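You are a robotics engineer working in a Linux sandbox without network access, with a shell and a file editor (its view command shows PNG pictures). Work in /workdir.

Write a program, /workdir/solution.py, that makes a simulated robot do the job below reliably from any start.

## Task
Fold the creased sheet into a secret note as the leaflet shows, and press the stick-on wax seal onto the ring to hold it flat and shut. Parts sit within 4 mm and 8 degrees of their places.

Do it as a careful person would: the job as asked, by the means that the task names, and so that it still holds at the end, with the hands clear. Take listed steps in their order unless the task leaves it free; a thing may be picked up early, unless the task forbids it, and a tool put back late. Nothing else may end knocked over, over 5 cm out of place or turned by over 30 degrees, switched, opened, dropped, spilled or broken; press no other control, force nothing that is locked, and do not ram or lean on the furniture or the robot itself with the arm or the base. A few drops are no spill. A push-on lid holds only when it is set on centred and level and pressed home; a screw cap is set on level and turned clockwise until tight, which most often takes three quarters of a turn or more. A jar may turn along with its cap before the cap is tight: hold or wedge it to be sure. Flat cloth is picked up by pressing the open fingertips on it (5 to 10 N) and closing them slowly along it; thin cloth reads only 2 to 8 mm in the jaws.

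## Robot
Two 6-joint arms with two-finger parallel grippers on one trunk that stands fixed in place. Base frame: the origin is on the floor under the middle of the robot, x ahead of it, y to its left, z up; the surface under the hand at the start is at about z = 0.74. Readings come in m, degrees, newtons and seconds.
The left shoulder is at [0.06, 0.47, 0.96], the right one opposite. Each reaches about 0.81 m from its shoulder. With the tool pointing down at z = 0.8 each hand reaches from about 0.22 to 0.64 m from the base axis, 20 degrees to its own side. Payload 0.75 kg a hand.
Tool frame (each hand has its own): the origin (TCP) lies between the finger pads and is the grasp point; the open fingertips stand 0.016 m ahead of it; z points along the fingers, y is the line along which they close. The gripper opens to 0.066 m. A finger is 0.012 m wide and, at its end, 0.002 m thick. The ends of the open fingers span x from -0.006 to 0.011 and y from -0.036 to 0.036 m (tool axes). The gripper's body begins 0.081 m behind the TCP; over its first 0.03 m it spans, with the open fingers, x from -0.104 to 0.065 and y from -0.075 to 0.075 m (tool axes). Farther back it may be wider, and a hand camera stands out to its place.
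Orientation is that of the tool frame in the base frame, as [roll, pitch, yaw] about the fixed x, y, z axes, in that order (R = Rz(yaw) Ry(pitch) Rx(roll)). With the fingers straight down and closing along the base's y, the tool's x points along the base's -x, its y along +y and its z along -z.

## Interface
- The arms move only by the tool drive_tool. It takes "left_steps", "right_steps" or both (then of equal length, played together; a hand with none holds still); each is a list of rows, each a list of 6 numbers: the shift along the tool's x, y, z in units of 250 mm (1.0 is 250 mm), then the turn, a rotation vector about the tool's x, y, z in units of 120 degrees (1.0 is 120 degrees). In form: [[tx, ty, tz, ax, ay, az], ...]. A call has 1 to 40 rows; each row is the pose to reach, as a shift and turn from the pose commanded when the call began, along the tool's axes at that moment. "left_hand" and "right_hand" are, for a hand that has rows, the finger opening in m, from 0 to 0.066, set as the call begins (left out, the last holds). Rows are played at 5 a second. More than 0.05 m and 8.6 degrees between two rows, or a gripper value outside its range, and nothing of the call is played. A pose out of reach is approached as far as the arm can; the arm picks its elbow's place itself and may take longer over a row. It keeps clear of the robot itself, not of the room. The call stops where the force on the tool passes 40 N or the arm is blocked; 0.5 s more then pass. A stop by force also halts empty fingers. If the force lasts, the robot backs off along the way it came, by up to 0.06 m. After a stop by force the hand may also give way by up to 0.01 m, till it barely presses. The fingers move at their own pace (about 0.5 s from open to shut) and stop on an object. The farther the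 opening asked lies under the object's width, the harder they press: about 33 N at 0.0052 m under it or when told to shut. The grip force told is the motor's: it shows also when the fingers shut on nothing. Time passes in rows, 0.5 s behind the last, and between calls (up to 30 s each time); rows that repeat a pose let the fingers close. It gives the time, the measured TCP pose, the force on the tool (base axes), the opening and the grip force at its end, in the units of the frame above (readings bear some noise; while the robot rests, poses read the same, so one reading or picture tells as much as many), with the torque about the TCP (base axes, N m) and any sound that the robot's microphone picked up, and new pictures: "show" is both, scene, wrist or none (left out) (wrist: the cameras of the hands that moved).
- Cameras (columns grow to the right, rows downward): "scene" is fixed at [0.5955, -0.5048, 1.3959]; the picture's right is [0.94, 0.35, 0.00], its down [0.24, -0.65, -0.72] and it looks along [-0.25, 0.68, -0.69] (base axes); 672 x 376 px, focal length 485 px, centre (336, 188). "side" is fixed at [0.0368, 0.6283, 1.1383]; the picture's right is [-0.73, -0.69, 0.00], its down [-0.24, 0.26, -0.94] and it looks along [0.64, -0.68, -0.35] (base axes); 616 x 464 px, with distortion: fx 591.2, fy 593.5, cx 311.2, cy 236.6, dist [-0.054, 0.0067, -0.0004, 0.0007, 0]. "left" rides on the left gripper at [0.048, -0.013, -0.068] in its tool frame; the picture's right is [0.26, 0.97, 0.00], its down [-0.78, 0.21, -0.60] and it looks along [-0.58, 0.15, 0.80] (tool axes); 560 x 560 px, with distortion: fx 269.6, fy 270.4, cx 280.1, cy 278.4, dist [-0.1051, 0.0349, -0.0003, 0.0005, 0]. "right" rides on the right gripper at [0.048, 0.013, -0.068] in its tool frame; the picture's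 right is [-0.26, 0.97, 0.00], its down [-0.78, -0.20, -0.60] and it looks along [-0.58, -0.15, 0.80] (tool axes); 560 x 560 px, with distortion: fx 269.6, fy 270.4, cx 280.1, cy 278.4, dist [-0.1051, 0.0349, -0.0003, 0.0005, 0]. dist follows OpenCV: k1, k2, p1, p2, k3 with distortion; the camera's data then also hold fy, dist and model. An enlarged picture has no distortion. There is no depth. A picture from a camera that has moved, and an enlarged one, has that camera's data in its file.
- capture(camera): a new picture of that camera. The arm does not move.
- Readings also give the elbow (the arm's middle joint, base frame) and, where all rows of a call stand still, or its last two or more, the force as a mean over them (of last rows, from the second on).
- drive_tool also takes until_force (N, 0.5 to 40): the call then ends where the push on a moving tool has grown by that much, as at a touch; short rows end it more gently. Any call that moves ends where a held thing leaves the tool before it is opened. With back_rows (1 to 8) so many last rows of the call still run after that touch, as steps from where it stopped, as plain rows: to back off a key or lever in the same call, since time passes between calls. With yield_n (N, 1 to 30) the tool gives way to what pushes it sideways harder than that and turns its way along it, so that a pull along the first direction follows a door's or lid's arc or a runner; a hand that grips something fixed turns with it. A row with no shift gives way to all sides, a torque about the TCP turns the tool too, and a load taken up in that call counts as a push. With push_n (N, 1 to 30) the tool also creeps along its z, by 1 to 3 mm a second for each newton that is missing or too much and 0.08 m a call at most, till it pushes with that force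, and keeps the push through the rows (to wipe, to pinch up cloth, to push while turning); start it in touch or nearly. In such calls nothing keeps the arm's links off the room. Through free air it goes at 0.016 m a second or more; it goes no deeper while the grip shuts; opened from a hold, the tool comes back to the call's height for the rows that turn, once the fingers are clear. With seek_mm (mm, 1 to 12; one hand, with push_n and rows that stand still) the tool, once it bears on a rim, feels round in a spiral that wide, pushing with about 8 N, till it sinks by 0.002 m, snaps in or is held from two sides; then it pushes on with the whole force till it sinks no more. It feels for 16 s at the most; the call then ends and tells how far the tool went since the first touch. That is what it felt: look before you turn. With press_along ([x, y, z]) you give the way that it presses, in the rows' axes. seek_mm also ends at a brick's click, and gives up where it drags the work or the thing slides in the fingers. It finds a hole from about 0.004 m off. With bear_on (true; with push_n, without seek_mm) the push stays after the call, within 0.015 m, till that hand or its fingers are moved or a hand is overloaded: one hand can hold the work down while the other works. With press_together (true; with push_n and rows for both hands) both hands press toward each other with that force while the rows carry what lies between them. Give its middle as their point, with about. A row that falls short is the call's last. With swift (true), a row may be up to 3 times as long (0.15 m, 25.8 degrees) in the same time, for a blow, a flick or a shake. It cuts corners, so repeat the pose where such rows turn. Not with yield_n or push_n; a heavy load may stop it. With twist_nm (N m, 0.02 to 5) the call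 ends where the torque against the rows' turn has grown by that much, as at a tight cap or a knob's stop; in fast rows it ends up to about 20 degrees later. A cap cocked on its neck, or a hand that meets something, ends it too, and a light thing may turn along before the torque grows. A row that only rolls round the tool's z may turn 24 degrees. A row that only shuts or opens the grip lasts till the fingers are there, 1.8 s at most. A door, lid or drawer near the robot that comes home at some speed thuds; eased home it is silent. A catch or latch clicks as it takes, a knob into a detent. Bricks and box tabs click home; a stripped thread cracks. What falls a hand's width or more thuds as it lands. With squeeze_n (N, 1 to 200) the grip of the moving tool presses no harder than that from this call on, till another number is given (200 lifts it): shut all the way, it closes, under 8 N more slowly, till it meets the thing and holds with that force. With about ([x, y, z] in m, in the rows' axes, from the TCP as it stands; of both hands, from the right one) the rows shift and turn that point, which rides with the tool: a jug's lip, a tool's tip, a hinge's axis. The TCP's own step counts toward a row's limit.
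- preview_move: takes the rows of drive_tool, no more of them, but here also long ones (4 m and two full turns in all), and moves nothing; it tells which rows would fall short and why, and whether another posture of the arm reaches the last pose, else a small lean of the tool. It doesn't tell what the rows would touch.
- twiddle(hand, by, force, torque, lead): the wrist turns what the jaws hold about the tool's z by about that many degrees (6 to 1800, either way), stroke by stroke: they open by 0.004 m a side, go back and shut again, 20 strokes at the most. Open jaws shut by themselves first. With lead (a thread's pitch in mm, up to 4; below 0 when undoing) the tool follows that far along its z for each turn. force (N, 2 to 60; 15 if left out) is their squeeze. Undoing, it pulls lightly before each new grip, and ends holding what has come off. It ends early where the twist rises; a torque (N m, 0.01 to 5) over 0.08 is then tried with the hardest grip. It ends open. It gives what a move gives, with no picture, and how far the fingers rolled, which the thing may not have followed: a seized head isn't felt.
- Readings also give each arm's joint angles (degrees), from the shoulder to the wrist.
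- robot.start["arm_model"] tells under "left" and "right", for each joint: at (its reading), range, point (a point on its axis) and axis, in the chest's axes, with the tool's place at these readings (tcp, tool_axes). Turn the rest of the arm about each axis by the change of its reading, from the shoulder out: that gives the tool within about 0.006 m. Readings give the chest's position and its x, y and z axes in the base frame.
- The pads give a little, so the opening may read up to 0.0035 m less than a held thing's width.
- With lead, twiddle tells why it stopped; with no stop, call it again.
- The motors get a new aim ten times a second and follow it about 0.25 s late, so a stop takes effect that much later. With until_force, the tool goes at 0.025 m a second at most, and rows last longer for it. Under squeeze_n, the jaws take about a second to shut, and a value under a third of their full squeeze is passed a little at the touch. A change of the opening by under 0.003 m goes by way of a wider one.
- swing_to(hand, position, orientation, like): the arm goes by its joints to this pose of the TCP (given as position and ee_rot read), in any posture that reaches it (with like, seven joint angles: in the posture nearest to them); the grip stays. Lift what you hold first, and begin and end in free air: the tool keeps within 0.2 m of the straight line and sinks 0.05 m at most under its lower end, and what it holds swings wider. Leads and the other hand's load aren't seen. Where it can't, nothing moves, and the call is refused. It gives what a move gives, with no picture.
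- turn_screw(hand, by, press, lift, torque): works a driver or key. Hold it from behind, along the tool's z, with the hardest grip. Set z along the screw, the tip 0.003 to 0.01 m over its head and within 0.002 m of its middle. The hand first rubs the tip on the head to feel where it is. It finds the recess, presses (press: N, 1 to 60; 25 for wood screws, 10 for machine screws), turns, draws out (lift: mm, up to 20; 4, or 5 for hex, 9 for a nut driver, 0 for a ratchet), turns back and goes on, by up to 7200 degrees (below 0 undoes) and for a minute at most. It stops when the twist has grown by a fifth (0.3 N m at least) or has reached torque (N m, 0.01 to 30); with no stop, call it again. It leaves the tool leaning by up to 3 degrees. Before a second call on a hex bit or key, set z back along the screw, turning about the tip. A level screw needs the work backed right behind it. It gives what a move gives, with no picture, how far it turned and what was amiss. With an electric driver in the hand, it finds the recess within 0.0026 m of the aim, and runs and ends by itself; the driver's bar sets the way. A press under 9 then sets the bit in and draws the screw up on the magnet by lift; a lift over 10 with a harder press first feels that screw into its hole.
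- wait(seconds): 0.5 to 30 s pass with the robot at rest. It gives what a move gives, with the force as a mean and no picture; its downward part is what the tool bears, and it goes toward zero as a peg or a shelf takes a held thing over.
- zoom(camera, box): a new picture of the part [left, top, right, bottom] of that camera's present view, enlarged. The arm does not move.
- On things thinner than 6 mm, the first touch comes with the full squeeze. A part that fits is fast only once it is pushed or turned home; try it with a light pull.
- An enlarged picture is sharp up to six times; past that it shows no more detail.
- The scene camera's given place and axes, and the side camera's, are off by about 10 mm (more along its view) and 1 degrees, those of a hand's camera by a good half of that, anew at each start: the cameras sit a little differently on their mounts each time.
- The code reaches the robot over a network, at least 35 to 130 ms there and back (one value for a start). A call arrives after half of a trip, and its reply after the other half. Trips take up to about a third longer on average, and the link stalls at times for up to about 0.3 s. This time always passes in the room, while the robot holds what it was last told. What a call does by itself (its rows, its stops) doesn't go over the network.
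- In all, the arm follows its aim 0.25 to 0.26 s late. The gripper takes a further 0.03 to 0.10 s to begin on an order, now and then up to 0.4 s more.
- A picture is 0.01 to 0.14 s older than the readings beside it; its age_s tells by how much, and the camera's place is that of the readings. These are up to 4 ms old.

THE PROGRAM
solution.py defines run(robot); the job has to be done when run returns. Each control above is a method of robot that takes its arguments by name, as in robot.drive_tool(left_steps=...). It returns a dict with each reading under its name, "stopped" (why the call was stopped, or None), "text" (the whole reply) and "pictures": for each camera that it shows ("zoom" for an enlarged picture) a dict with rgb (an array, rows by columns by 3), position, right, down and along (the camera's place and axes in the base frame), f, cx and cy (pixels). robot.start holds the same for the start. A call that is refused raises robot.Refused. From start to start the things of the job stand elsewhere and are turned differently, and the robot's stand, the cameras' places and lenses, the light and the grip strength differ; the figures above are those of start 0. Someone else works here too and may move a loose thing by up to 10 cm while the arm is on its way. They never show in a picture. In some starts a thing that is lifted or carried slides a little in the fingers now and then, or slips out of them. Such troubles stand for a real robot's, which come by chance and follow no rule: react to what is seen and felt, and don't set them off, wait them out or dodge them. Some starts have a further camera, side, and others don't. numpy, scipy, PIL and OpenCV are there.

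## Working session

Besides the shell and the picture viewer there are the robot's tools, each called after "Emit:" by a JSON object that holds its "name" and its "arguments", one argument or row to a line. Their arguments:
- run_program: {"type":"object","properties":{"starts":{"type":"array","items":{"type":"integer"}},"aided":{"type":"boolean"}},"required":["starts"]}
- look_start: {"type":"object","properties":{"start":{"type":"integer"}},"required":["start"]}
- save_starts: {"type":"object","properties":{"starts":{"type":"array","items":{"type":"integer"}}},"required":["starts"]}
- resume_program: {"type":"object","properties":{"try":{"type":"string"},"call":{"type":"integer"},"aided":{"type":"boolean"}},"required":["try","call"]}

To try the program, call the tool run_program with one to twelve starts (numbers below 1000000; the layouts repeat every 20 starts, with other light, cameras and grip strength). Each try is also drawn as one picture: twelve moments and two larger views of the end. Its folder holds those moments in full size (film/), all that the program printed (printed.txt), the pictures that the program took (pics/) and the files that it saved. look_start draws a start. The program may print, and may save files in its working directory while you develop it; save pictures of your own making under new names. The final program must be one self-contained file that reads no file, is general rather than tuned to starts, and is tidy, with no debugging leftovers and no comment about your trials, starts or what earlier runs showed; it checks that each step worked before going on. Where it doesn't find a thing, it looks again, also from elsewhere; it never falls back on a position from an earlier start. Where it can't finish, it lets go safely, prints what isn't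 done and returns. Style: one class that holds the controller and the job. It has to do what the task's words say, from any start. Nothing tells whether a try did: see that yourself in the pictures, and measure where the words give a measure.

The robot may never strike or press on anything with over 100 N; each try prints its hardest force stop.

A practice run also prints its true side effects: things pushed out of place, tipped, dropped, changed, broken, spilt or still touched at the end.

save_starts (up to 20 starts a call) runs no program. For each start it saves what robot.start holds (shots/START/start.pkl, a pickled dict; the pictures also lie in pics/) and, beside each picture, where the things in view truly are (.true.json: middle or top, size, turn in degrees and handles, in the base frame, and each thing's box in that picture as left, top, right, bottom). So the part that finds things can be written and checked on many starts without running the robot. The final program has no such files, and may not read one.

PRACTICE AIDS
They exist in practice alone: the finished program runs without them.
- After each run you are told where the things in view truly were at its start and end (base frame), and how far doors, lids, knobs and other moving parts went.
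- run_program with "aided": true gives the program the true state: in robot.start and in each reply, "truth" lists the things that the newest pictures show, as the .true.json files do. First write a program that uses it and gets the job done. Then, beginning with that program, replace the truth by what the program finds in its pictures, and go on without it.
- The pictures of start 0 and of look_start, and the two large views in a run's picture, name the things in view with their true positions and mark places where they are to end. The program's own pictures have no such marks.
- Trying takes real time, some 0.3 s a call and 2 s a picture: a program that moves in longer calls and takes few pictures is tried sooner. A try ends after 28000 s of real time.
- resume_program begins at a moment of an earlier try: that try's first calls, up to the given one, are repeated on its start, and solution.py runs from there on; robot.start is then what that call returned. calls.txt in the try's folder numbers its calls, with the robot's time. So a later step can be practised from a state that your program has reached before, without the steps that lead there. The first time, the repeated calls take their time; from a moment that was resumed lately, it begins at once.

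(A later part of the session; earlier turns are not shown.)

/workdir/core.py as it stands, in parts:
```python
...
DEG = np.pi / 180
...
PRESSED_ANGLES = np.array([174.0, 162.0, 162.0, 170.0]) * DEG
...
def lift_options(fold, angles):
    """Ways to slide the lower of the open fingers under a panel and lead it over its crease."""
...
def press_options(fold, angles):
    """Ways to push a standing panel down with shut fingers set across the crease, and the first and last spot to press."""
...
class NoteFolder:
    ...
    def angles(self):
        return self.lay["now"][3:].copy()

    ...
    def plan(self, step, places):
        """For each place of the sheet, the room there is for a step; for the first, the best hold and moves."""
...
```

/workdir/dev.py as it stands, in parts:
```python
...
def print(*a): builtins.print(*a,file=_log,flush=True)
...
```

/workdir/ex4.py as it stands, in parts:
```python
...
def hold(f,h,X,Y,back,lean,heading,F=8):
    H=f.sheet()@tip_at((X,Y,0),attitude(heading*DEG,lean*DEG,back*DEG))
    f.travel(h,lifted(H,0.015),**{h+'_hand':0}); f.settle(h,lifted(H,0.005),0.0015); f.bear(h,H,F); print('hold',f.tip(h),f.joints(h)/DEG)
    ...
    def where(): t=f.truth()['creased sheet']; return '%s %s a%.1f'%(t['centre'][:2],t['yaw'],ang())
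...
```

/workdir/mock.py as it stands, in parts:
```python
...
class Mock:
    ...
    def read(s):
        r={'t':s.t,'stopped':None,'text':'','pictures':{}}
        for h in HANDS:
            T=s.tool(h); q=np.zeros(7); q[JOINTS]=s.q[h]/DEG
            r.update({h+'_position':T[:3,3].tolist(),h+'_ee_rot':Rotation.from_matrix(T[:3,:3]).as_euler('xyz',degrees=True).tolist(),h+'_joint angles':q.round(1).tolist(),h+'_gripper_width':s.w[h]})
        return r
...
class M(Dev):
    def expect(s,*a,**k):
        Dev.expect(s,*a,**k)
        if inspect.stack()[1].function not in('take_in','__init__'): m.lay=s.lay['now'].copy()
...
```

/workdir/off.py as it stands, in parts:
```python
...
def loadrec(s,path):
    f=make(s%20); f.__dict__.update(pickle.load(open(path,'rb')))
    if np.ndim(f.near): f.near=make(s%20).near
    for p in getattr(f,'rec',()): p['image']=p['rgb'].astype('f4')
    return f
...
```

Emit:
{"name": "run_program", "arguments": {
  "starts": [40,41,42,43,44,45,46,47,48,55,56,57],
  "aided": true
}}

```text
start 40: the program ran to its end; ended at 710 s after 363 calls; force stops 0; side effects: none; picture: runs/037_start40/film.png
truly, at the start (base frame, m): creased sheet middle [0.486, 0.108, 0.74], turned 97.0 degrees; stick-on wax seal middle [0.503, -0.147, 0.787], turned -65.0 degrees; plywood wall middle [0.404, -0.755, 0.783], turned -90.0 degrees; plywood wall middle [0.442, -0.755, 0.783], turned -90.0 degrees; plywood wall middle [0.366, -0.755, 0.783], turned -90.0 degrees; slotted wall middle [0.328, -0.755, 0.783], turned -90.0 degrees; creased sheet hem middle [0.414, 0.099, 0.749], turned to 19.9 degrees (shut 180.0, open 0.0); post box base middle [0.435, -0.57, 0.75], turned -90.0 degrees; creased sheet front flap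 middle [0.561, 0.117, 0.75], turned to 17.8 degrees (shut 180.0, open 0.0); creased sheet right corner middle [0.563, 0.236, 0.751], turned to -16.0 degrees (shut -180.0, open 0.0); creased sheet left corner middle [0.592, 0.003, 0.751], turned to -16.0 degrees (shut -180.0, open 0.0); grooved post middle [0.38, -0.43, 0.785], turned -90.0 degrees; seal holder middle [0.531, -0.133, 0.762], turned -65.0 degrees; grooved post middle [0.315, -0.43, 0.785], turned -90.0 degrees; leaflet middle [0.744, -0.57, 0.873], turned -90.0 degrees; leaflet middle [0.728, 0.113, 0.873], turned -86.0 degrees
truly, at the end (base frame, m): creased sheet middle [0.349, 0.019, 0.74], turned 0.0 degrees; stick-on wax seal middle [0.348, 0.0, 0.744], turned 0.0 degrees; grooved post middle [0.315, -0.365, 0.785], turned 0.0 degrees; grooved post middle [0.38, -0.365, 0.785], turned 180.0 degrees; grooved post middle [0.315, -0.43, 0.785], turned -90.0 degrees; grooved post middle [0.38, -0.43, 0.785], turned -90.0 degrees; post box roof middle [0.51, -0.395, 0.765], turned -90.0 degrees; seal holder middle [0.531, -0.134, 0.762], turned -65.0 degrees; creased sheet hem middle [0.349, 0.038, 0.742], turned to 180.0 degrees (shut 180.0, open 0.0); post box base middle [0.435, -0.57, 0.75], turned -90.0 degrees; creased sheet front flap middle [0.349, 0.005, 0.741], turned to 179.9 degrees (shut 180.0, open 0.0); creased sheet left corner middle [0.254, -0.001, 0.741], turned to -180.0 degrees (shut -180.0, open 0.0); creased sheet right corner middle [0.445, 0.0, 0.741], turned to -180.0 degrees (shut -180.0, open 0.0)
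truly, parts that move: creased sheet hem turns from 180 (shut) to 0 (open) degrees: 19.9 at the start, 19.2 to 180.1 on the way, 180 at the end; creased sheet front flap turns from 180 (shut) to 0 (open) degrees: 17.8 at the start, 16.8 to 180.1 on the way, 179.9 at the end; creased sheet right corner turns from -180 (shut) to 0 (open) degrees: -16 at the start, -180.1 to -16 on the way, -180 at the end; creased sheet left corner turns from -180 (shut) to 0 (open) degrees: -16 at the start, -180.1 to -16 on the way, -180 at the end

start 41: the program ran to its end; ended at 855 s after 421 calls; force stops 0; side effects: none; picture: runs/037_start41/film.png
truly, at the start (base frame, m): creased sheet middle [0.404, 0.055, 0.74], turned -58.0 degrees; stick-on wax seal middle [0.388, -0.222, 0.787], turned -105.0 degrees; creased sheet left corner middle [0.263, 0.105, 0.751], turned to -16.0 degrees (shut -180.0, open 0.0); seal holder middle [0.418, -0.23, 0.762], turned -105.0 degrees; creased sheet front flap middle [0.34, 0.015, 0.75], turned to 17.8 degrees (shut 180.0, open 0.0); creased sheet right corner middle [0.388, -0.094, 0.751], turned to -16.0 degrees (shut -180.0, open 0.0); creased sheet hem middle [0.465, 0.093, 0.749], turned to 19.9 degrees (shut 180.0, open 0.0); grooved post middle [0.33, -0.465, 0.785], turned 180.0 degrees; grooved post middle [0.265, -0.465, 0.785], turned 0.0 degrees; leaflet middle [0.681, -0.048, 0.873], turned -98.0 degrees; grooved post middle [0.33, -0.53, 0.785], turned -90.0 degrees; post box roof middle [0.46, -0.495, 0.765], turned -90.0 degrees; grooved post middle [0.265, -0.53, 0.785], turned -90.0 degrees
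truly, at the end (base frame, m): creased sheet middle [0.367, 0.014, 0.74], turned -4.0 degrees; stick-on wax seal middle [0.388, -0.222, 0.787], turned -105.0 degrees; grooved post middle [0.33, -0.465, 0.785], turned 180.0 degrees; grooved post middle [0.265, -0.465, 0.785], turned 0.0 degrees; seal holder middle [0.418, -0.23, 0.762], turned -105.0 degrees; grooved post middle [0.33, -0.53, 0.785], turned -90.0 degrees; grooved post middle [0.265, -0.53, 0.785], turned -90.0 degrees; creased sheet hem middle [0.371, 0.086, 0.749], turned to 19.1 degrees (shut 180.0, open 0.0); post box roof middle [0.46, -0.495, 0.765], turned -90.0 degrees; creased sheet left corner middle [0.25, 0.023, 0.747], turned to -9.5 degrees (shut -180.0, open 0.0); creased sheet front flap middle [0.366, 0.0, 0.743], turned to 175.4 degrees (shut 180.0, open 0.0); creased sheet right corner middle [0.484, 0.008, 0.749], turned to -15.9 degrees (shut -180.0, open 0.0); post box base middle [0.385, -0.67, 0.75], turned -90.0 degrees
truly, parts that move: creased sheet left corner turns from -180 (shut) to 0 (open) degrees: -16 at the start, -16 to -0 on the way, -9.5 at the end; creased sheet front flap turns from 180 (shut) to 0 (open) degrees: 17.8 at the start, 17.8 to 180.1 on the way, 175.4 at the end; creased sheet right corner turns from -180 (shut) to 0 (open) degrees: -16 at the start, -16 to -15.9 on the way, -15.9 at the end; creased sheet hem turns from 180 (shut) to 0 (open) degrees: 19.9 at the start, 18.9 to 19.9 on the way, 19.1 at the end

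start 42: the program ran to its end; ended at 1060 s after 521 calls; force stops 0; side effects: none; picture: runs/037_start42/film.png
truly, at the start (base frame, m): creased sheet middle [0.408, 0.105, 0.74], turned -143.0 degrees; stick-on wax seal middle [0.411, -0.096, 0.787], turned -121.0 degrees; creased sheet front flap middle [0.363, 0.166, 0.75], turned to 17.8 degrees (shut 180.0, open 0.0); creased sheet left corner middle [0.447, 0.25, 0.751], turned to -16.0 degrees (shut -180.0, open 0.0); creased sheet right corner middle [0.258, 0.11, 0.751], turned to -16.0 degrees (shut -180.0, open 0.0); creased sheet hem middle [0.451, 0.048, 0.749], turned to 19.9 degrees (shut 180.0, open 0.0); seal holder middle [0.438, -0.112, 0.762], turned -121.0 degrees; grooved post middle [0.315, -0.315, 0.785], turned 0.0 degrees; grooved post middle [0.38, -0.315, 0.785], turned -180.0 degrees; grooved post middle [0.315, -0.38, 0.785], turned -90.0 degrees; leaflet middle [0.754, 0.173, 0.873], turned -92.0 degrees; grooved post middle [0.38, -0.38, 0.785], turned -90.0 degrees
truly, at the end (base frame, m): creased sheet middle [0.355, 0.031, 0.74], turned 2.0 degrees; stick-on wax seal middle [0.411, -0.096, 0.787], turned -121.0 degrees; grooved post middle [0.315, -0.315, 0.785], turned 0.0 degrees; grooved post middle [0.38, -0.315, 0.785], turned -180.0 degrees; grooved post middle [0.315, -0.38, 0.785], turned -90.0 degrees; grooved post middle [0.38, -0.38, 0.785], turned -90.0 degrees; post box roof middle [0.51, -0.345, 0.765], turned -90.0 degrees; seal holder middle [0.438, -0.112, 0.762], turned -121.0 degrees; post box base middle [0.435, -0.52, 0.75], turned -90.0 degrees; creased sheet hem middle [0.354, 0.05, 0.746], turned to 170.6 degrees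 (shut 180.0, open 0.0); creased sheet front flap middle [0.356, 0.016, 0.742], turned to 176.9 degrees (shut 180.0, open 0.0); creased sheet left corner middle [0.26, 0.008, 0.747], turned to -162.3 degrees (shut -180.0, open 0.0); creased sheet right corner middle [0.452, 0.015, 0.747], turned to -162.3 degrees (shut -180.0, open 0.0); slotted wall middle [0.328, -0.705, 0.783], turned -90.0 degrees; plywood wall middle [0.366, -0.705, 0.783], turned -90.0 degrees; plywood wall middle [0.404, -0.705, 0.783], turned -90.0 degrees
truly, parts that move: creased sheet front flap turns from 180 (shut) to 0 (open) degrees: 17.8 at the start, 17.8 to 180.1 on the way, 176.9 at the end; creased sheet left corner turns from -180 (shut) to 0 (open) degrees: -16 at the start, -180.1 to -16 on the way, -162.3 at the end; creased sheet right corner turns from -180 (shut) to 0 (open) degrees: -16 at the start, -180.1 to -0 on the way, -162.3 at the end; creased sheet hem turns from 180 (shut) to 0 (open) degrees: 19.9 at the start, 19.4 to 180.1 on the way, 170.6 at the end

start 43: the program ran to its end; ended at 820 s after 428 calls; force stops 0; side effects: none; picture: runs/037_start43/film.png
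truly, at the start (base frame, m): creased sheet middle [0.438, 0.161, 0.74], turned -94.0 degrees; stick-on wax seal middle [0.276, -0.177, 0.787], turned -64.0 degrees; seal holder middle [0.304, -0.163, 0.762], turned -64.0 degrees; creased sheet left corner middle [0.352, 0.284, 0.751], turned to -16.0 degrees (shut -180.0, open 0.0); creased sheet front flap middle [0.362, 0.166, 0.75], turned to 17.8 degrees (shut 180.0, open 0.0); creased sheet right corner middle [0.338, 0.049, 0.751], turned to -16.0 degrees (shut -180.0, open 0.0); creased sheet hem middle [0.509, 0.156, 0.749], turned to 19.9 degrees (shut 180.0, open 0.0); grooved post middle [0.265, -0.365, 0.785], turned 0.0 degrees; grooved post middle [0.33, -0.365, 0.785], turned 180.0 degrees
truly, at the end (base frame, m): creased sheet middle [0.36, 0.03, 0.74], turned 13.0 degrees; stick-on wax seal middle [0.36, 0.012, 0.744], turned 13.0 degrees; grooved post middle [0.33, -0.365, 0.785], turned 180.0 degrees; grooved post middle [0.265, -0.365, 0.785], turned 0.0 degrees; grooved post middle [0.33, -0.43, 0.785], turned -90.0 degrees; grooved post middle [0.265, -0.43, 0.785], turned -90.0 degrees; seal holder middle [0.304, -0.163, 0.762], turned -64.0 degrees; post box roof middle [0.46, -0.395, 0.765], turned -90.0 degrees; post box base middle [0.385, -0.57, 0.75], turned -90.0 degrees; creased sheet hem middle [0.356, 0.049, 0.742], turned to 180.0 degrees (shut 180.0, open 0.0); creased sheet front flap middle [0.363, 0.016, 0.741], turned to 180.0 degrees (shut 180.0, open 0.0); creased sheet left corner middle [0.271, -0.011, 0.741], turned to -179.9 degrees (shut -180.0, open 0.0); creased sheet right corner middle [0.458, 0.032, 0.741], turned to -179.9 degrees (shut -180.0, open 0.0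)
truly, parts that move: creased sheet left corner turns from -180 (shut) to 0 (open) degrees: -16 at the start, -180.1 to -16 on the way, -179.9 at the end; creased sheet front flap turns from 180 (shut) to 0 (open) degrees: 17.8 at the start, 17.8 to 180.1 on the way, 180 at the end; creased sheet right corner turns from -180 (shut) to 0 (open) degrees: -16 at the start, -180.1 to -16 on the way, -179.9 at the end; creased sheet hem turns from 180 (shut) to 0 (open) degrees: 19.9 at the start, 19.3 to 180.1 on the way, 180 at the end

start 44: the program ran to its end; ended at 1284 s after 642 calls; force stops 0; side effects: none; picture: runs/037_start44/film.png
truly, at the start (base frame, m): creased sheet middle [0.398, 0.09, 0.74], turned -115.0 degrees; stick-on wax seal middle [0.441, -0.123, 0.787], turned -107.0 degrees; creased sheet right corner middle [0.264, 0.024, 0.751], turned to -16.0 degrees (shut -180.0, open 0.0); creased sheet front flap middle [0.329, 0.123, 0.75], turned to 17.8 degrees (shut 180.0, open 0.0); creased sheet left corner middle [0.364, 0.236, 0.751], turned to -16.0 degrees (shut -180.0, open 0.0); seal holder middle [0.471, -0.132, 0.762], turned -107.0 degrees; creased sheet hem middle [0.463, 0.06, 0.749], turned to 19.9 degrees (shut 180.0, open 0.0); grooved post middle [0.265, -0.415, 0.785], turned 0.0 degrees; grooved post middle [0.33, -0.415, 0.785], turned 180.0 degrees
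truly, at the end (base frame, m): creased sheet middle [0.334, 0.04, 0.74], turned 2.0 degrees; stick-on wax seal middle [0.335, 0.021, 0.744], turned 2.0 degrees; grooved post middle [0.33, -0.415, 0.785], turned 180.0 degrees; grooved post middle [0.265, -0.415, 0.785], turned 0.0 degrees; grooved post middle [0.33, -0.48, 0.785], turned -90.0 degrees; grooved post middle [0.265, -0.48, 0.785], turned -90.0 degrees; post box roof middle [0.46, -0.445, 0.765], turned -90.0 degrees; seal holder middle [0.471, -0.132, 0.762], turned -107.0 degrees; creased sheet hem middle [0.334, 0.059, 0.742], turned to 180.0 degrees (shut 180.0, open 0.0); creased sheet front flap middle [0.335, 0.025, 0.741], turned to 180.0 degrees (shut 180.0, open 0.0); creased sheet left corner middle [0.239, 0.017, 0.741], turned to -179.8 degrees (shut -180.0, open 0.0); creased sheet right corner middle [0.43, 0.022, 0.741], turned to -179.8 degrees (shut -180.0, open 0.0); post box base middle [0.385, -0.62, 0.75], turned -90.0 degrees
truly, parts that move: creased sheet right corner turns from -180 (shut) to 0 (open) degrees: -16 at the start, -180.1 to -0 on the way, -179.8 at the end; creased sheet front flap turns from 180 (shut) to 0 (open) degrees: 17.8 at the start, 17.8 to 180.1 on the way, 180 at the end; creased sheet left corner turns from -180 (shut) to 0 (open) degrees: -16 at the start, -180.1 to -16 on the way, -179.8 at the end; creased sheet hem turns from 180 (shut) to 0 (open) degrees: 19.9 at the start, 19.6 to 180.1 on the way, 180 at the end

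start 45: the program ran to its end; ended at 861 s after 436 calls; force stops 2, the hardest at 40 N; side effects: none; picture: runs/037_start45/film.png
truly, at the start (base frame, m): creased sheet middle [0.427, 0.241, 0.74], turned -71.0 degrees; stick-on wax seal middle [0.382, -0.127, 0.787], turned -119.0 degrees; creased sheet front flap middle [0.356, 0.216, 0.75], turned to 17.8 degrees (shut 180.0, open 0.0); creased sheet left corner middle [0.301, 0.321, 0.751], turned to -16.0 degrees (shut -180.0, open 0.0); creased sheet hem middle [0.495, 0.265, 0.749], turned to 19.9 degrees (shut 180.0, open 0.0); seal holder middle [0.409, -0.142, 0.762], turned -119.0 degrees; creased sheet right corner middle [0.379, 0.1, 0.751], turned to -16.0 degrees (shut -180.0, open 0.0); grooved post middle [0.33, -0.315, 0.785], turned 180.0 degrees; grooved post middle [0.265, -0.315, 0.785], turned 0.0 degrees; leaflet middle [0.668, -0.014, 0.873], turned -99.0 degrees; grooved post middle [0.33, -0.38, 0.785], turned -90.0 degrees; grooved post middle [0.265, -0.38, 0.785], turned -90.0 degrees; post box roof middle [0.46, -0.345, 0.765], turned -90.0 degrees
truly, at the end (base frame, m): creased sheet middle [0.402, 0.06, 0.742], turned 3.0 degrees; stick-on wax seal middle [0.382, -0.127, 0.787], turned -119.0 degrees; grooved post middle [0.33, -0.315, 0.785], turned 180.0 degrees; grooved post middle [0.265, -0.315, 0.785], turned 0.0 degrees; grooved post middle [0.33, -0.38, 0.785], turned -90.0 degrees; grooved post middle [0.265, -0.38, 0.785], turned -90.0 degrees; post box roof middle [0.46, -0.345, 0.765], turned -90.0 degrees; seal holder middle [0.409, -0.142, 0.762], turned -119.0 degrees; creased sheet hem middle [0.398, 0.132, 0.751], turned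 to 18.9 degrees (shut 180.0, open 0.0); post box base middle [0.385, -0.52, 0.75], turned -90.0 degrees; creased sheet left corner middle [0.307, 0.035, 0.747], turned to -162.2 degrees (shut -180.0, open 0.0); creased sheet front flap middle [0.403, 0.045, 0.743], turned to 180.1 degrees (shut 180.0, open 0.0); creased sheet right corner middle [0.519, 0.069, 0.743], turned to 5.0 degrees (shut -180.0, open 0.0); plywood wall middle [0.316, -0.705, 0.783], turned -90.0 degrees; plywood wall middle [0.354, -0.705, 0.783], turned -90.0 degrees; slotted wall middle [0.278, -0.705, 0.783], turned -90.0 degrees
truly, parts that move: creased sheet front flap turns from 180 (shut) to 0 (open) degrees: 17.8 at the start, 17.8 to 180.3 on the way, 180.1 at the end; creased sheet left corner turns from -180 (shut) to 0 (open) degrees: -16 at the start, -180.1 to -16 on the way, -162.2 at the end; creased sheet hem turns from 180 (shut) to 0 (open) degrees: 19.9 at the start, 18.1 to 19.9 on the way, 18.9 at the end; creased sheet right corner turns from -180 (shut) to 0 (open) degrees: -16 at the start, -63.3 to 5 on the way, 5 at the end

start 46: the program ran to its end; ended at 935 s after 476 calls; force stops 0; side effects: none; picture: runs/037_start46/film.png
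truly, at the start (base frame, m): creased sheet middle [0.41, 0.028, 0.74], turned -90.0 degrees; stick-on wax seal middle [0.438, -0.18, 0.787], turned -73.0 degrees; seal holder middle [0.468, -0.171, 0.762], turned -73.0 degrees; grooved post middle [0.33, -0.365, 0.785], turned 180.0 degrees; creased sheet right corner middle [0.318, -0.089, 0.751], turned to -16.0 degrees (shut -180.0, open 0.0); grooved post middle [0.265, -0.365, 0.785], turned 0.0 degrees; grooved post middle [0.33, -0.43, 0.785], turned -90.0 degrees; post box roof middle [0.46, -0.395, 0.765], turned -90.0 degrees; grooved post middle [0.265, -0.43, 0.785], turned -90.0 degrees; creased sheet left corner middle [0.317, 0.145, 0.751], turned to -16.0 degrees (shut -180.0, open 0.0); creased sheet front flap middle [0.334, 0.028, 0.75], turned to 17.8 degrees (shut 180.0, open 0.0); creased sheet hem middle [0.482, 0.028, 0.749], turned to 19.9 degrees (shut 180.0, open 0.0); post box base middle [0.385, -0.57, 0.75], turned -90.0 degrees; leaflet middle [0.634, 0.121, 0.873], turned -81.0 degrees
truly, at the end (base frame, m): creased sheet middle [0.363, 0.032, 0.74], turned -7.0 degrees; stick-on wax seal middle [0.438, -0.18, 0.787], turned -73.0 degrees; grooved post middle [0.33, -0.365, 0.785], turned 180.0 degrees; grooved post middle [0.265, -0.365, 0.785], turned 0.0 degrees; grooved post middle [0.33, -0.43, 0.785], turned -90.0 degrees; grooved post middle [0.265, -0.43, 0.785], turned -90.0 degrees; post box roof middle [0.46, -0.395, 0.765], turned -90.0 degrees; creased sheet hem middle [0.372, 0.103, 0.749], turned to 19.4 degrees (shut 180.0, open 0.0); seal holder middle [0.468, -0.171, 0.762], turned -73.0 degrees; creased sheet left corner middle [0.247, 0.048, 0.747],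 turned to -7.9 degrees (shut -180.0, open 0.0); post box base middle [0.385, -0.57, 0.75], turned -90.0 degrees; creased sheet front flap middle [0.361, 0.017, 0.743], turned to 175.4 degrees (shut 180.0, open 0.0); leaflet middle [0.634, 0.121, 0.873], turned -81.0 degrees; creased sheet right corner middle [0.48, 0.019, 0.749], turned to -16.0 degrees (shut -180.0, open 0.0)
truly, parts that move: creased sheet right corner turns from -180 (shut) to 0 (open) degrees: -16 at the start, -16.1 to -16 on the way, -16 at the end; creased sheet left corner turns from -180 (shut) to 0 (open) degrees: -16 at the start, -16.2 to -0 on the way, -7.9 at the end; creased sheet front flap turns from 180 (shut) to 0 (open) degrees: 17.8 at the start, 17.8 to 180.1 on the way, 175.4 at the end; creased sheet hem turns from 180 (shut) to 0 (open) degrees: 19.9 at the start, 19.4 to 19.9 on the way, 19.4 at the end

start 47: the program ran to its end; ended at 1015 s after 504 calls; force stops 0; side effects: none; picture: runs/037_start47/film.png
truly, at the start (base frame, m): creased sheet middle [0.48, 0.078, 0.74], turned 172.0 degrees; stick-on wax seal middle [0.493, -0.181, 0.787], turned -78.0 degrees; creased sheet right corner middle [0.377, 0.187, 0.751], turned to -16.0 degrees (shut -180.0, open 0.0); creased sheet front flap middle [0.491, 0.154, 0.75], turned to 17.8 degrees (shut 180.0, open 0.0); creased sheet hem middle [0.47, 0.008, 0.749], turned to 19.9 degrees (shut 180.0, open 0.0); seal holder middle [0.523, -0.175, 0.762], turned -78.0 degrees; grooved post middle [0.365, -0.365, 0.785], turned 0.0 degrees; grooved post middle [0.43, -0.365, 0.785], turned 180.0 degrees; creased sheet left corner middle [0.61, 0.154, 0.751], turned to -16.0 degrees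 (shut -180.0, open 0.0); grooved post middle [0.365, -0.43, 0.785], turned -90.0 degrees; grooved post middle [0.43, -0.43, 0.785], turned -90.0 degrees; post box roof middle [0.56, -0.395, 0.765], turned -90.0 degrees
truly, at the end (base frame, m): creased sheet middle [0.393, 0.144, 0.74], turned 1.0 degrees; stick-on wax seal middle [0.493, -0.181, 0.787], turned -78.0 degrees; grooved post middle [0.365, -0.365, 0.785], turned 0.0 degrees; grooved post middle [0.43, -0.365, 0.785], turned 180.0 degrees; grooved post middle [0.365, -0.43, 0.785], turned -90.0 degrees; grooved post middle [0.43, -0.43, 0.785], turned -90.0 degrees; creased sheet hem middle [0.392, 0.186, 0.768], turned to 99.9 degrees (shut 180.0, open 0.0); creased sheet left corner middle [0.285, 0.133, 0.76], turned to -83.6 degrees (shut -180.0, open 0.0); creased sheet front flap middle [0.394, 0.129, 0.744], turned to 174.4 degrees (shut 180.0, open 0.0); seal holder middle [0.523, -0.175, 0.762], turned -78.0 degrees; creased sheet right corner middle [0.49, 0.126, 0.749], turned to -161.5 degrees (shut -180.0, open 0.0); post box roof middle [0.56, -0.395, 0.765], turned -90.0 degrees; post box base middle [0.485, -0.57, 0.75], turned -90.0 degrees
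truly, parts that move: creased sheet right corner turns from -180 (shut) to 0 (open) degrees: -16 at the start, -180.1 to -16 on the way, -161.5 at the end; creased sheet front flap turns from 180 (shut) to 0 (open) degrees: 17.8 at the start, 17.8 to 180.1 on the way, 174.4 at the end; creased sheet hem turns from 180 (shut) to 0 (open) degrees: 19.9 at the start, 19.1 to 165.5 on the way, 99.9 at the end; creased sheet left corner turns from -180 (shut) to 0 (open) degrees: -16 at the start, -149.6 to -16 on the way, -83.6 at the end

start 48: the program ran to its end; ended at 1270 s after 628 calls; force stops 0; side effects: none; picture: runs/037_start48/film.png
truly, at the start (base frame, m): creased sheet middle [0.427, 0.132, 0.74], turned -112.0 degrees; stick-on wax seal middle [0.417, -0.134, 0.787], turned -61.0 degrees; creased sheet left corner middle [0.384, 0.276, 0.751], turned to -16.0 degrees (shut -180.0, open 0.0); creased sheet front flap middle [0.356, 0.16, 0.75], turned to 17.9 degrees (shut 180.0, open 0.0); seal holder middle [0.444, -0.119, 0.762], turned -61.0 degrees; creased sheet hem middle [0.494, 0.106, 0.749], turned to 20.0 degrees (shut 180.0, open 0.0); grooved post middle [0.315, -0.315, 0.785], turned 0.0 degrees; grooved post middle [0.38, -0.315, 0.785], turned -180.0 degrees; creased sheet right corner middle [0.297, 0.058, 0.751], turned to -16.0 degrees (shut -180.0, open 0.0); leaflet middle [0.674, 0.103, 0.873], turned -83.0 degrees; grooved post middle [0.315, -0.38, 0.785], turned -90.0 degrees; grooved post middle [0.38, -0.38, 0.785], turned -90.0 degrees; post box roof middle [0.51, -0.345, 0.765], turned -90.0 degrees
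truly, at the end (base frame, m): creased sheet middle [0.341, 0.077, 0.74], turned -8.0 degrees; stick-on wax seal middle [0.417, -0.134, 0.787], turned -61.0 degrees; grooved post middle [0.315, -0.315, 0.785], turned 0.0 degrees; grooved post middle [0.38, -0.315, 0.785], turned -180.0 degrees; grooved post middle [0.315, -0.38, 0.785], turned -90.0 degrees; grooved post middle [0.38, -0.38, 0.785], turned -90.0 degrees; post box roof middle [0.51, -0.345, 0.765], turned -90.0 degrees; creased sheet hem middle [0.344, 0.098, 0.752], turned to 156.9 degrees (shut 180.0, open 0.0); seal holder middle [0.444, -0.119, 0.762], turned -61.0 degrees; creased sheet left corner middle [0.239, 0.076, 0.755], turned to -123.4 degrees (shut -180.0, open 0.0); post box base middle [0.435, -0.52, 0.75], turned -90.0 degrees; creased sheet front flap middle [0.339, 0.062, 0.741], turned to 178.9 degrees (shut 180.0, open 0.0); creased sheet right corner middle [0.433, 0.043, 0.747], turned to -162.0 degrees (shut -180.0, open 0.0); leaflet middle [0.674, 0.103, 0.873], turned -83.0 degrees; slotted wall middle [0.328, -0.705, 0.783], turned -90.0 degrees; plywood wall middle [0.366, -0.705, 0.783], turned -90.0 degrees
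truly, parts that move: creased sheet left corner turns from -180 (shut) to 0 (open) degrees: -16 at the start, -180.1 to -16 on the way, -123.4 at the end; creased sheet front flap turns from 180 (shut) to 0 (open) degrees: 17.9 at the start, 17.9 to 180.1 on the way, 178.9 at the end; creased sheet hem turns from 180 (shut) to 0 (open) degrees: 20 at the start, 19.8 to 180.1 on the way, 156.9 at the end; creased sheet right corner turns from -180 (shut) to 0 (open) degrees: -16 at the start, -180.1 to -0 on the way, -162 at the end

start 55: the program ran to its end; ended at 1230 s after 595 calls; force stops 0; side effects: none; picture: runs/037_start55/film.png
truly, at the start (base frame, m): creased sheet middle [0.408, 0.175, 0.74], turned 105.0 degrees; stick-on wax seal middle [0.382, -0.158, 0.787], turned -88.0 degrees; creased sheet right corner middle [0.467, 0.312, 0.751], turned to -16.0 degrees (shut -180.0, open 0.0); creased sheet front flap middle [0.481, 0.194, 0.75], turned to 17.8 degrees (shut 180.0, open 0.0); creased sheet hem middle [0.338, 0.156, 0.749], turned to 19.9 degrees (shut 180.0, open 0.0); seal holder middle [0.414, -0.157, 0.762], turned -88.0 degrees; creased sheet left corner middle [0.527, 0.085, 0.751], turned to -16.0 degrees (shut -180.0, open 0.0); grooved post middle [0.265, -0.365, 0.785], turned 0.0 degrees; grooved post middle [0.33, -0.365, 0.785], turned 180.0 degrees; leaflet middle [0.662, -0.042, 0.873], turned -86.0 degrees; grooved post middle [0.265, -0.43, 0.785], turned -90.0 degrees
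truly, at the end (base frame, m): creased sheet middle [0.332, 0.038, 0.74], turned 5.0 degrees; stick-on wax seal middle [0.33, 0.02, 0.744], turned 5.0 degrees; grooved post middle [0.33, -0.365, 0.785], turned 180.0 degrees; grooved post middle [0.265, -0.365, 0.785], turned 0.0 degrees; grooved post middle [0.33, -0.43, 0.785], turned -90.0 degrees; grooved post middle [0.265, -0.43, 0.785], turned -90.0 degrees; post box roof middle [0.46, -0.395, 0.765], turned -90.0 degrees; seal holder middle [0.414, -0.156, 0.762], turned -89.0 degrees; creased sheet hem middle [0.33, 0.057, 0.742], turned to 180.0 degrees (shut 180.0, open 0.0); post box base middle [0.385, -0.57, 0.75], turned -90.0 degrees; creased sheet front flap middle [0.333, 0.023, 0.741], turned to 180.0 degrees (shut 180.0, open 0.0); creased sheet right corner middle [0.429, 0.025, 0.741], turned to -179.8 degrees (shut -180.0, open 0.0); creased sheet left corner middle [0.238, 0.01, 0.741], turned to -179.8 degrees (shut -180.0, open 0.0)
truly, parts that move: creased sheet right corner turns from -180 (shut) to 0 (open) degrees: -16 at the start, -180.1 to -0 on the way, -179.8 at the end; creased sheet front flap turns from 180 (shut) to 0 (open) degrees: 17.8 at the start, 16.8 to 180.1 on the way, 180 at the end; creased sheet hem turns from 180 (shut) to 0 (open) degrees: 19.9 at the start, 19.2 to 180.1 on the way, 180 at the end; creased sheet left corner turns from -180 (shut) to 0 (open) degrees: -16 at the start, -180.1 to -16 on the way, -179.8 at the end

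start 56: the program ran to its end; ended at 201 s after 89 calls; force stops 0; side effects: none; picture: runs/037_start56/film.png
truly, at the start (base frame, m): creased sheet middle [0.364, 0.035, 0.74], turned -91.0 degrees; stick-on wax seal middle [0.319, -0.231, 0.787], turned -114.0 degrees; creased sheet hem middle [0.436, 0.034, 0.749], turned to 19.9 degrees (shut 180.0, open 0.0); creased sheet left corner middle [0.274, 0.155, 0.751], turned to -16.0 degrees (shut -180.0, open 0.0); creased sheet front flap middle [0.289, 0.037, 0.75], turned to 17.8 degrees (shut 180.0, open 0.0); leaflet middle [0.614, -0.008, 0.873], turned -79.0 degrees; seal holder middle [0.348, -0.244, 0.762], turned -114.0 degrees; creased sheet right corner middle [0.269, -0.08, 0.751], turned to -16.0 degrees (shut -180.0, open 0.0); grooved post middle [0.33, -0.465, 0.785], turned 180.0 degrees; grooved post middle [0.265, -0.465, 0.785], turned 0.0 degrees
truly, at the end (base frame, m): creased sheet middle [0.405, -0.022, 0.74], turned -89.0 degrees; stick-on wax seal middle [0.319, -0.231, 0.787], turned -114.0 degrees; seal holder middle [0.348, -0.244, 0.762], turned -114.0 degrees; grooved post middle [0.33, -0.465, 0.785], turned 180.0 degrees; grooved post middle [0.265, -0.465, 0.785], turned 0.0 degrees; creased sheet right corner middle [0.314, -0.141, 0.75], turned to -16.0 degrees (shut -180.0, open 0.0); grooved post middle [0.33, -0.53, 0.785], turned -90.0 degrees; grooved post middle [0.265, -0.53, 0.785], turned -90.0 degrees; creased sheet left corner middle [0.311, 0.094, 0.75], turned to -16.2 degrees (shut -180.0, open 0.0); post box roof middle [0.46, -0.495, 0.765], turned -90.0 degrees; creased sheet front flap middle [0.329, -0.023, 0.749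], turned to 16.6 degrees (shut 180.0, open 0.0); creased sheet hem middle [0.477, -0.021, 0.751], turned to 22.4 degrees (shut 180.0, open 0.0); post box base middle [0.385, -0.67, 0.75], turned -90.0 degrees; leaflet middle [0.614, -0.008, 0.873], turned -79.0 degrees
truly, parts that move: creased sheet hem turns from 180 (shut) to 0 (open) degrees: 19.9 at the start, 19.9 to 26.1 on the way, 22.4 at the end; creased sheet left corner turns from -180 (shut) to 0 (open) degrees: -16 at the start, -16.2 to -16 on the way, -16.2 at the end; creased sheet front flap turns from 180 (shut) to 0 (open) degrees: 17.8 at the start, 16.6 to 17.8 on the way, 16.6 at the end; creased sheet right corner turns from -180 (shut) to 0 (open) degrees: -16 at the start, -16 to -16 on the way, -16 at the end

start 57: the program ran to its end; ended at 1110 s after 569 calls; force stops 0; side effects: none; picture: runs/037_start57/film.png
truly, at the start (base frame, m): creased sheet middle [0.383, 0.138, 0.74], turned 93.0 degrees; stick-on wax seal middle [0.443, -0.168, 0.787], turned -80.0 degrees; creased sheet right corner middle [0.47, 0.26, 0.751], turned to -16.0 degrees (shut -180.0, open 0.0); seal holder middle [0.474, -0.162, 0.762], turned -80.0 degrees; creased sheet front flap middle [0.459, 0.142, 0.75], turned to 17.8 degrees (shut 180.0, open 0.0); creased sheet left corner middle [0.482, 0.026, 0.751], turned to -16.0 degrees (shut -180.0, open 0.0); creased sheet hem middle [0.312, 0.135, 0.749], turned to 19.9 degrees (shut 180.0, open 0.0); grooved post middle [0.315, -0.415, 0.785], turned 0.0 degrees; grooved post middle [0.38, -0.415, 0.785], turned -180.0 degrees; leaflet middle [0.719, 0.061, 0.873], turned -74.0 degrees; grooved post middle [0.315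, -0.48, 0.785], turned -90.0 degrees; grooved post middle [0.38, -0.48, 0.785], turned -90.0 degrees
truly, at the end (base frame, m): creased sheet middle [0.359, 0.045, 0.74], turned 9.0 degrees; stick-on wax seal middle [0.443, -0.168, 0.787], turned -80.0 degrees; grooved post middle [0.315, -0.415, 0.785], turned 0.0 degrees; grooved post middle [0.38, -0.415, 0.785], turned -180.0 degrees; grooved post middle [0.315, -0.48, 0.785], turned -90.0 degrees; grooved post middle [0.38, -0.48, 0.785], turned -90.0 degrees; creased sheet hem middle [0.348, 0.116, 0.749], turned to 19.5 degrees (shut 180.0, open 0.0); seal holder middle [0.474, -0.162, 0.762], turned -80.0 degrees; post box roof middle [0.51, -0.445, 0.765], turned -90.0 degrees; creased sheet front flap middle [0.361, 0.03, 0.744], turned to 174.7 degrees (shut 180.0, open 0.0); creased sheet right corner middle [0.475, 0.065, 0.747], turned to -7.4 degrees (shut -180.0, open 0.0); creased sheet left corner middle [0.266, 0.011, 0.75], turned to -154.5 degrees (shut -180.0, open 0.0); post box base middle [0.435, -0.62, 0.75], turned -90.0 degrees
truly, parts that move: creased sheet right corner turns from -180 (shut) to 0 (open) degrees: -16 at the start, -17.1 to -0 on the way, -7.4 at the end; creased sheet front flap turns from 180 (shut) to 0 (open) degrees: 17.8 at the start, 16.8 to 180.1 on the way, 174.7 at the end; creased sheet left corner turns from -180 (shut) to 0 (open) degrees: -16 at the start, -180.1 to -16 on the way, -154.5 at the end; creased sheet hem turns from 180 (shut) to 0 (open) degrees: 19.9 at the start, 19.4 to 19.9 on the way, 19.5 at the end
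```

```bash
cd /workdir; for s in 41 45 46 47 56; do echo == $s; grep -v "  confirm\|views\| locate\|calibrate\|find_seal\|plan_turn" runs/037_start$s/log.txt | cut -c1-130 | sed 's/RuntimeError//' | head -24; done
```

```text
== 41
t106 turn_sheet [386.  50.   0.] -> [374.  18.  -0.] fold 0 | T 46 16 16 19 (372 40 0)
t137 bring 0 margin 18.5 | T 46 16 16 19 (372 41 0)
t192 fold 0 | T 175 16 16 19 (371 39 -1)
t219 bring 1 margin 17.0 | T 180 16 16 19 (371 37 -1)
t266 fold 1 | T 180 14 16 19 (371 37 -1)
  new lay, surprise 1026 141/3 E [175.  13.  15.  20.] [376.  36.  -1.] | T 175 14 16 19 (370 36 -1)
t300 bring 1 margin 17.0 | T 180 14 16 19 (370 34 -1)
t345 fold 1 | T 180 7 16 19 (370 33 -2)
  new lay, surprise 1089 140/3 E [176.   7.  17.  20.] [375.  33.  -2.] | T 175 7 16 19 (369 32 -2)
t380 bring 1 margin 16.5 | T 180 7 16 19 (368 30 -1)
t432 fold 1 | T 180 10 16 19 (369 30 -2)
  new lay, surprise 1045 141/3 E [176.  10.  16.  20.] [375.  31.  -2.] | T 175 10 16 19 (369 29 -2)
t468 bring 1 margin 16.9 | T 180 10 16 19 (369 27 -2)
t520 fold 1 | T 180 6 16 19 (370 26 -2)
  new lay, surprise 1101 141/3 E [177.   7.  17.  20.] [376.  28.  -2.] | T 175 6 16 19 (369 25 -2)
t555 bring 1 margin 17.0 | T 180 6 16 19 (369 24 -2)
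t603 fold 1 | T 180 6 16 19 (370 23 -2)
  new lay, surprise 1085 141/3 E [177.   8.  18.  20.] [375.  26.  -2.] | T 175 6 16 19 (369 22 -2)
t637 bring 1 margin 16.9 | T 180 6 16 19 (368 20 -2)
t685 fold 1 | T 180 9 16 19 (369 20 -3)
  new lay, surprise 1056 140/3 E [176.  10.  17.  20.] [375.  23.  -3.] | T 175 9 16 19 (369 19 -3)
t719 bring 1 margin 17.0 | T 180 9 16 19 (368 17 -3)
t763 fold 1 | T 180 7 16 19 (368 18 -3)
  new lay, surprise 1081 141/3 E [176.   9.  17.  20.] [374.  21.  -3.] | T 175 7 16 19 (367 17 -3)
== 45
t107 turn_sheet [362. 114.   0.] -> [362. 114.  -0.] fold 0 | T 48 16 16 19 (361 137 0)
t131 bring 0 margin 12.8 | T 48 16 16 19 (361 137 0)
t191 fold 0 | T 175 16 16 19 (361 136 0)
t220 drag [410.   82.   -0.1] | T 175 16 16 19 (404 86 2)
t238 bring 1 margin 17.5 | T 180 16 16 19 (403 85 2)
t286 fold 1 | T 180 162 16 19 (405 80 4)
t322 bring 2 margin 10.4 | T 180 162 16 19 (405 79 5)
t380 fold 2 | T 180 162 14 19 (403 78 5)
  new lay, surprise 781 139/3 E [174. 162.  12.  20.] [406.  74.   5.] | T 175 162 14 19 (403 77 5)
t420 bring 2 margin 10.7 | T 180 162 14 19 (403 75 6)
t482 fold 2 | T 180 162 14 19 (402 75 6)
  new lay, surprise 761 140/3 E [174. 162.  13.  20.] [405.  71.   6.] | T 175 162 14 19 (401 73 6)
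t519 bring 2 margin 11.1 | T 180 180 14 19 (400 72 6)
t591 fold 2 | T 180 180 14 19 (397 74 9)
  new lay, surprise 805 140/3 E [174. 163.  12.  20.] [400.  71.   8.] | T 175 162 14 19 (396 73 9)
t631 bring 2 margin 14.7 | T 180 162 14 19 (396 73 9)
!! t658 bear ('the left hand was stopped: stopped in row 5 (right hand): the force on the tool passed its limit at 40 
  new lay, surprise 478 159/0 E [180. 163.  -1.  20.] [402.  65.   5.] | T 180 162 5 19 (399 67 5)
  new lay, surprise 72 124/0 E [180. 163.  -1.  18.] [401.  63.   5.] | T 180 162 5 19 (399 67 5)
!! t703 settle ('the right hand does not get to its place') | T 180 162 5 19 (399 67 5) ['stops so far: 1, the hardest
!! t730 settle ('the right hand does not get to its place') | T 180 162 5 19 (399 67 5) ['stops so far: 1, the hardest
t758 bring 2 margin 15.2 | T 180 180 4 19 (398 65 6)
!! t808 bear ('the left hand was stopped: stopped in row 13 (left hand): the force on the tool passed its limit at 40 
  new lay, surprise 241 160/0 E [181. 163.   0.  20.] [406.  58.   3.] | T 180 162 5 19 (402 60 3)
== 46
  not recognised 146/5
t99 drag [434.   34.  -89.2] | T 18 16 16 20 (423 24 -91)
t99 turn_sheet [374.  50.   0.] -> [434.   34.  -89.2] fold None | T 18 16 16 20 (423 24 -91)
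!! t111 glide ('the left hand was stopped: out of reach') | T 18 16 16 20 (423 24 -91) ["left hand out of reach, appro
t154 turn_sheet [374.  50.   0.] -> [374.  50.  -0.] fold 0 | T 49 16 16 20 (374 61 -1)
t178 bring 0 margin 18.4 | T 48 16 16 20 (373 62 -1)
t238 fold 0 | T 175 16 16 20 (373 62 -1)
t271 bring 1 margin 15.1 | T 180 16 16 20 (372 61 -1)
t315 fold 1 | T 180 8 16 20 (372 60 -2)
  new lay, surprise 1076 130/3 E [176.   8.  16.  21.] [374.  64.  -1.] | T 175 8 16 20 (372 59 -2)
t352 bring 1 margin 15.4 | T 180 8 16 20 (372 57 -1)
t400 fold 1 | T 180 8 16 20 (372 56 -2)
  new lay, surprise 1071 132/3 E [176.   9.  16.  21.] [374.  62.  -1.] | T 175 8 16 20 (372 55 -2)
t436 bring 1 margin 12.7 | T 180 8 16 20 (372 53 -1)
t486 fold 1 | T 180 8 16 20 (373 53 -2)
  new lay, surprise 1072 131/3 E [176.   8.  17.  21.] [375.  58.  -1.] | T 175 8 16 20 (372 51 -2)
t524 bring 1 margin 12.6 | T 180 8 16 20 (371 47 -1)
t573 fold 1 | T 180 8 16 20 (370 47 -3)
  new lay, surprise 1062 130/3 E [176.   9.  16.  20.] [373.  55.  -2.] | T 175 8 16 20 (369 47 -3)
t612 bring 1 margin 12.5 | T 180 8 16 20 (369 44 -3)
t667 fold 1 | T 180 8 16 20 (366 44 -4)
  new lay, surprise 1073 132/1 E [176.   8.  16.  20.] [369.  51.  -3.] | T 175 8 16 20 (365 42 -4)
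t708 bring 1 margin 12.4 | T 180 8 16 20 (364 40 -4)
t761 fold 1 | T 180 9 16 20 (362 41 -6)
== 47
  not recognised 232/0
t117 turn_sheet [446.  34.   0.] -> [422.  82.   0.] fold 0 | T 50 16 16 19 (415 99 1)
t145 bring 0 margin 15.0 | T 50 16 16 19 (415 99 1)
t197 fold 0 | T 175 16 16 19 (413 95 -1)
t230 bring 1 margin 17.2 | T 180 16 16 19 (411 94 -1)
t284 fold 1 | T 180 76 16 19 (412 86 3)
t322 drag [398.  178.    2.7] | T 175 76 16 19 (385 181 3)
t344 bring 2 margin 17.3 | T 180 76 16 19 (384 179 3)
t409 fold 2 | T 180 75 162 19 (384 178 3)
t446 bring 3 margin 16.5 | T 180 75 162 19 (384 176 4)
t497 fold 3 | T 180 80 162 99 (387 175 3)
  new lay, surprise 322 119/20 E [174. 178. 161.  98.] [397. 174.   2.] | T 174 80 162 99 (386 174 3)
t536 bring 3 margin 19.0 | T 180 80 162 98 (384 172 3)
t572 fold 3 | T 180 84 162 100 (388 169 2)
  new lay, surprise 315 134/18 E [173. 178. 161.  99.] [398. 169.   2.] | T 174 84 162 100 (388 168 2)
t610 bring 3 margin 20.0 | T 180 84 162 99 (387 166 2)
t649 fold 3 | T 180 84 162 100 (389 164 2)
  new lay, surprise 312 142/15 E [173. 178. 161.  99.] [399. 164.   1.] | T 174 84 162 100 (389 164 2)
t687 bring 3 margin 20.0 | T 180 84 162 100 (388 162 2)
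t725 fold 3 | T 180 84 162 100 (389 162 2)
  new lay, surprise 315 128/18 E [172. 178. 161.  99.] [398. 162.   2.] | T 174 84 162 100 (388 161 2)
t761 bring 3 margin 20.0 | T 180 84 162 100 (387 160 2)
t804 fold 3 | T 180 84 162 100 (389 159 2)
  new lay, surprise 312 132/19 E [171. 178. 161.  99.] [398. 160.   2.] | T 174 84 162 100 (388 159 2)
== 56
  not recognised 109/6
t123 drag [410.  -30.  -90.9] | T 17 16 16 22 (405 -22 -89)
t123 turn_sheet [338.   2.   0.] -> [410.  -30.  -90.9] fold None | T 17 16 16 22 (405 -22 -89)
Not done: front flap, left corner, right corner, hem, seal (there is no room to turn the sheet).
END t201 | T 17 16 16 22 (405 -22 -89) | TS [0.319, -0.231, 0.787] -114.0 0 real 119
```

```bash
cd /workdir; cat > t18.py <<'E'
exec(open('off.py').read())
import re,os
L=list(product((0,),(0,-22,22,-45,45,-62,62),(1,-1),(25,40)))
for d in sorted(glob.glob('runs/%s_start*'%sys.argv[1])):
    s=int(d.split('start')[1]); f=loadrec(s,sorted(glob.glob(d+'/f0_*.pkl'))[0]); seen=set()
    for l in open(d+'/log.txt'):
        m=re.search(r'locate.*E \[(.*?)\] \[(.*?)\]',l)
        if m: ang=np.array(m[1].split(),float)*DEG; pl=np.array(m[2].split(),float)*[1e-3,1e-3,DEG]
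        m=re.search(r' fold ([12]) \| T (.*?) \(',l)
        if m and ang[int(m[1])]<65*DEG:
            step=int(m[1]); f.expect(pl,ang); _,(hold,lift,press)=f.plan(step,[pl])
            a=np.where(np.arange(4)<step,np.maximum(f.angles(),PRESSED_ANGLES),f.angles())
            i=np.abs(lift_options(step,a)-lift).max((1,2,3)).argmin(); j=np.abs(press_options(step,a)-press).max((1,2,3)).argmin()
            key=(step,i,int(m[2].split()[step])>100)
            if key not in seen: print(s,step,L[i][1:],'press',j,'hold',(hold[1][:2,3]*1e3).round(),'from %.0f ->'%(ang[step]/DEG),m[2].split()[step])
            seen.add(key)
E
python3 t18.py 037
```

```text
40 1 (-45, 1, 40) press 3 hold [ 24. -32.] from 13 -> 162
40 2 (22, 1, 40) press 1 hold [-24. -31.] from 12 -> 162
41 1 (-62, 1, 25) press 12 hold [ 73. -36.] from 15 -> 14
41 1 (-62, 1, 40) press 12 hold [ 73. -36.] from 7 -> 10
42 1 (-45, 1, 40) press 8 hold [ 39. -33.] from 14 -> 162
42 2 (45, 1, 40) press 21 hold [-52. -36.] from 14 -> 9
42 2 (22, 1, 25) press 1 hold [-24. -31.] from 10 -> 162
43 1 (-45, 1, 40) press 0 hold [ 48. -36.] from 15 -> 157
43 2 (0, -1, 40) press 1 hold [-19. -35.] from 14 -> 162
44 1 (-45, 1, 40) press 16 hold [ 24. -32.] from 15 -> 97
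44 2 (62, 1, 25) press 18 hold [-59. -31.] from 12 -> 7
44 2 (62, 1, 25) press 18 hold [-59. -31.] from 8 -> 162
45 1 (-45, 1, 40) press 3 hold [ 20. -35.] from 14 -> 162
45 2 (62, 1, 40) press 21 hold [-52. -36.] from 14 -> 14
46 1 (-62, 1, 25) press 12 hold [ 73. -36.] from 14 -> 8
46 1 (-62, 1, 40) press 12 hold [ 49. -30.] from 5 -> 8
47 1 (-45, 1, 40) press 16 hold [ 39. -33.] from 15 -> 76
47 2 (22, 1, 25) press 0 hold [-94. -40.] from 13 -> 162
48 1 (-45, 1, 40) press 16 hold [ 24. -32.] from 15 -> 87
48 2 (45, 1, 40) press 1 hold [-22. -27.] from 13 -> 9
48 2 (45, 1, 40) press 19 hold [-24. -31.] from 26 -> 162
55 1 (-45, 1, 40) press 16 hold [ 24. -32.] from 14 -> 162
55 2 (62, 1, 25) press 18 hold [-59. -31.] from 12 -> 14
55 2 (45, 1, 25) press 18 hold [-59. -31.] from 8 -> 6
55 2 (45, 1, 25) press 18 hold [-59. -31.] from 8 -> 162
57 1 (-45, 1, 40) press 3 hold [ 24. -32.] from 14 -> 155
57 2 (45, 1, 25) press 18 hold [-59. -31.] from 14 -> 8
57 2 (45, 1, 40) press 19 hold [-55. -32.] from 8 -> 7
```

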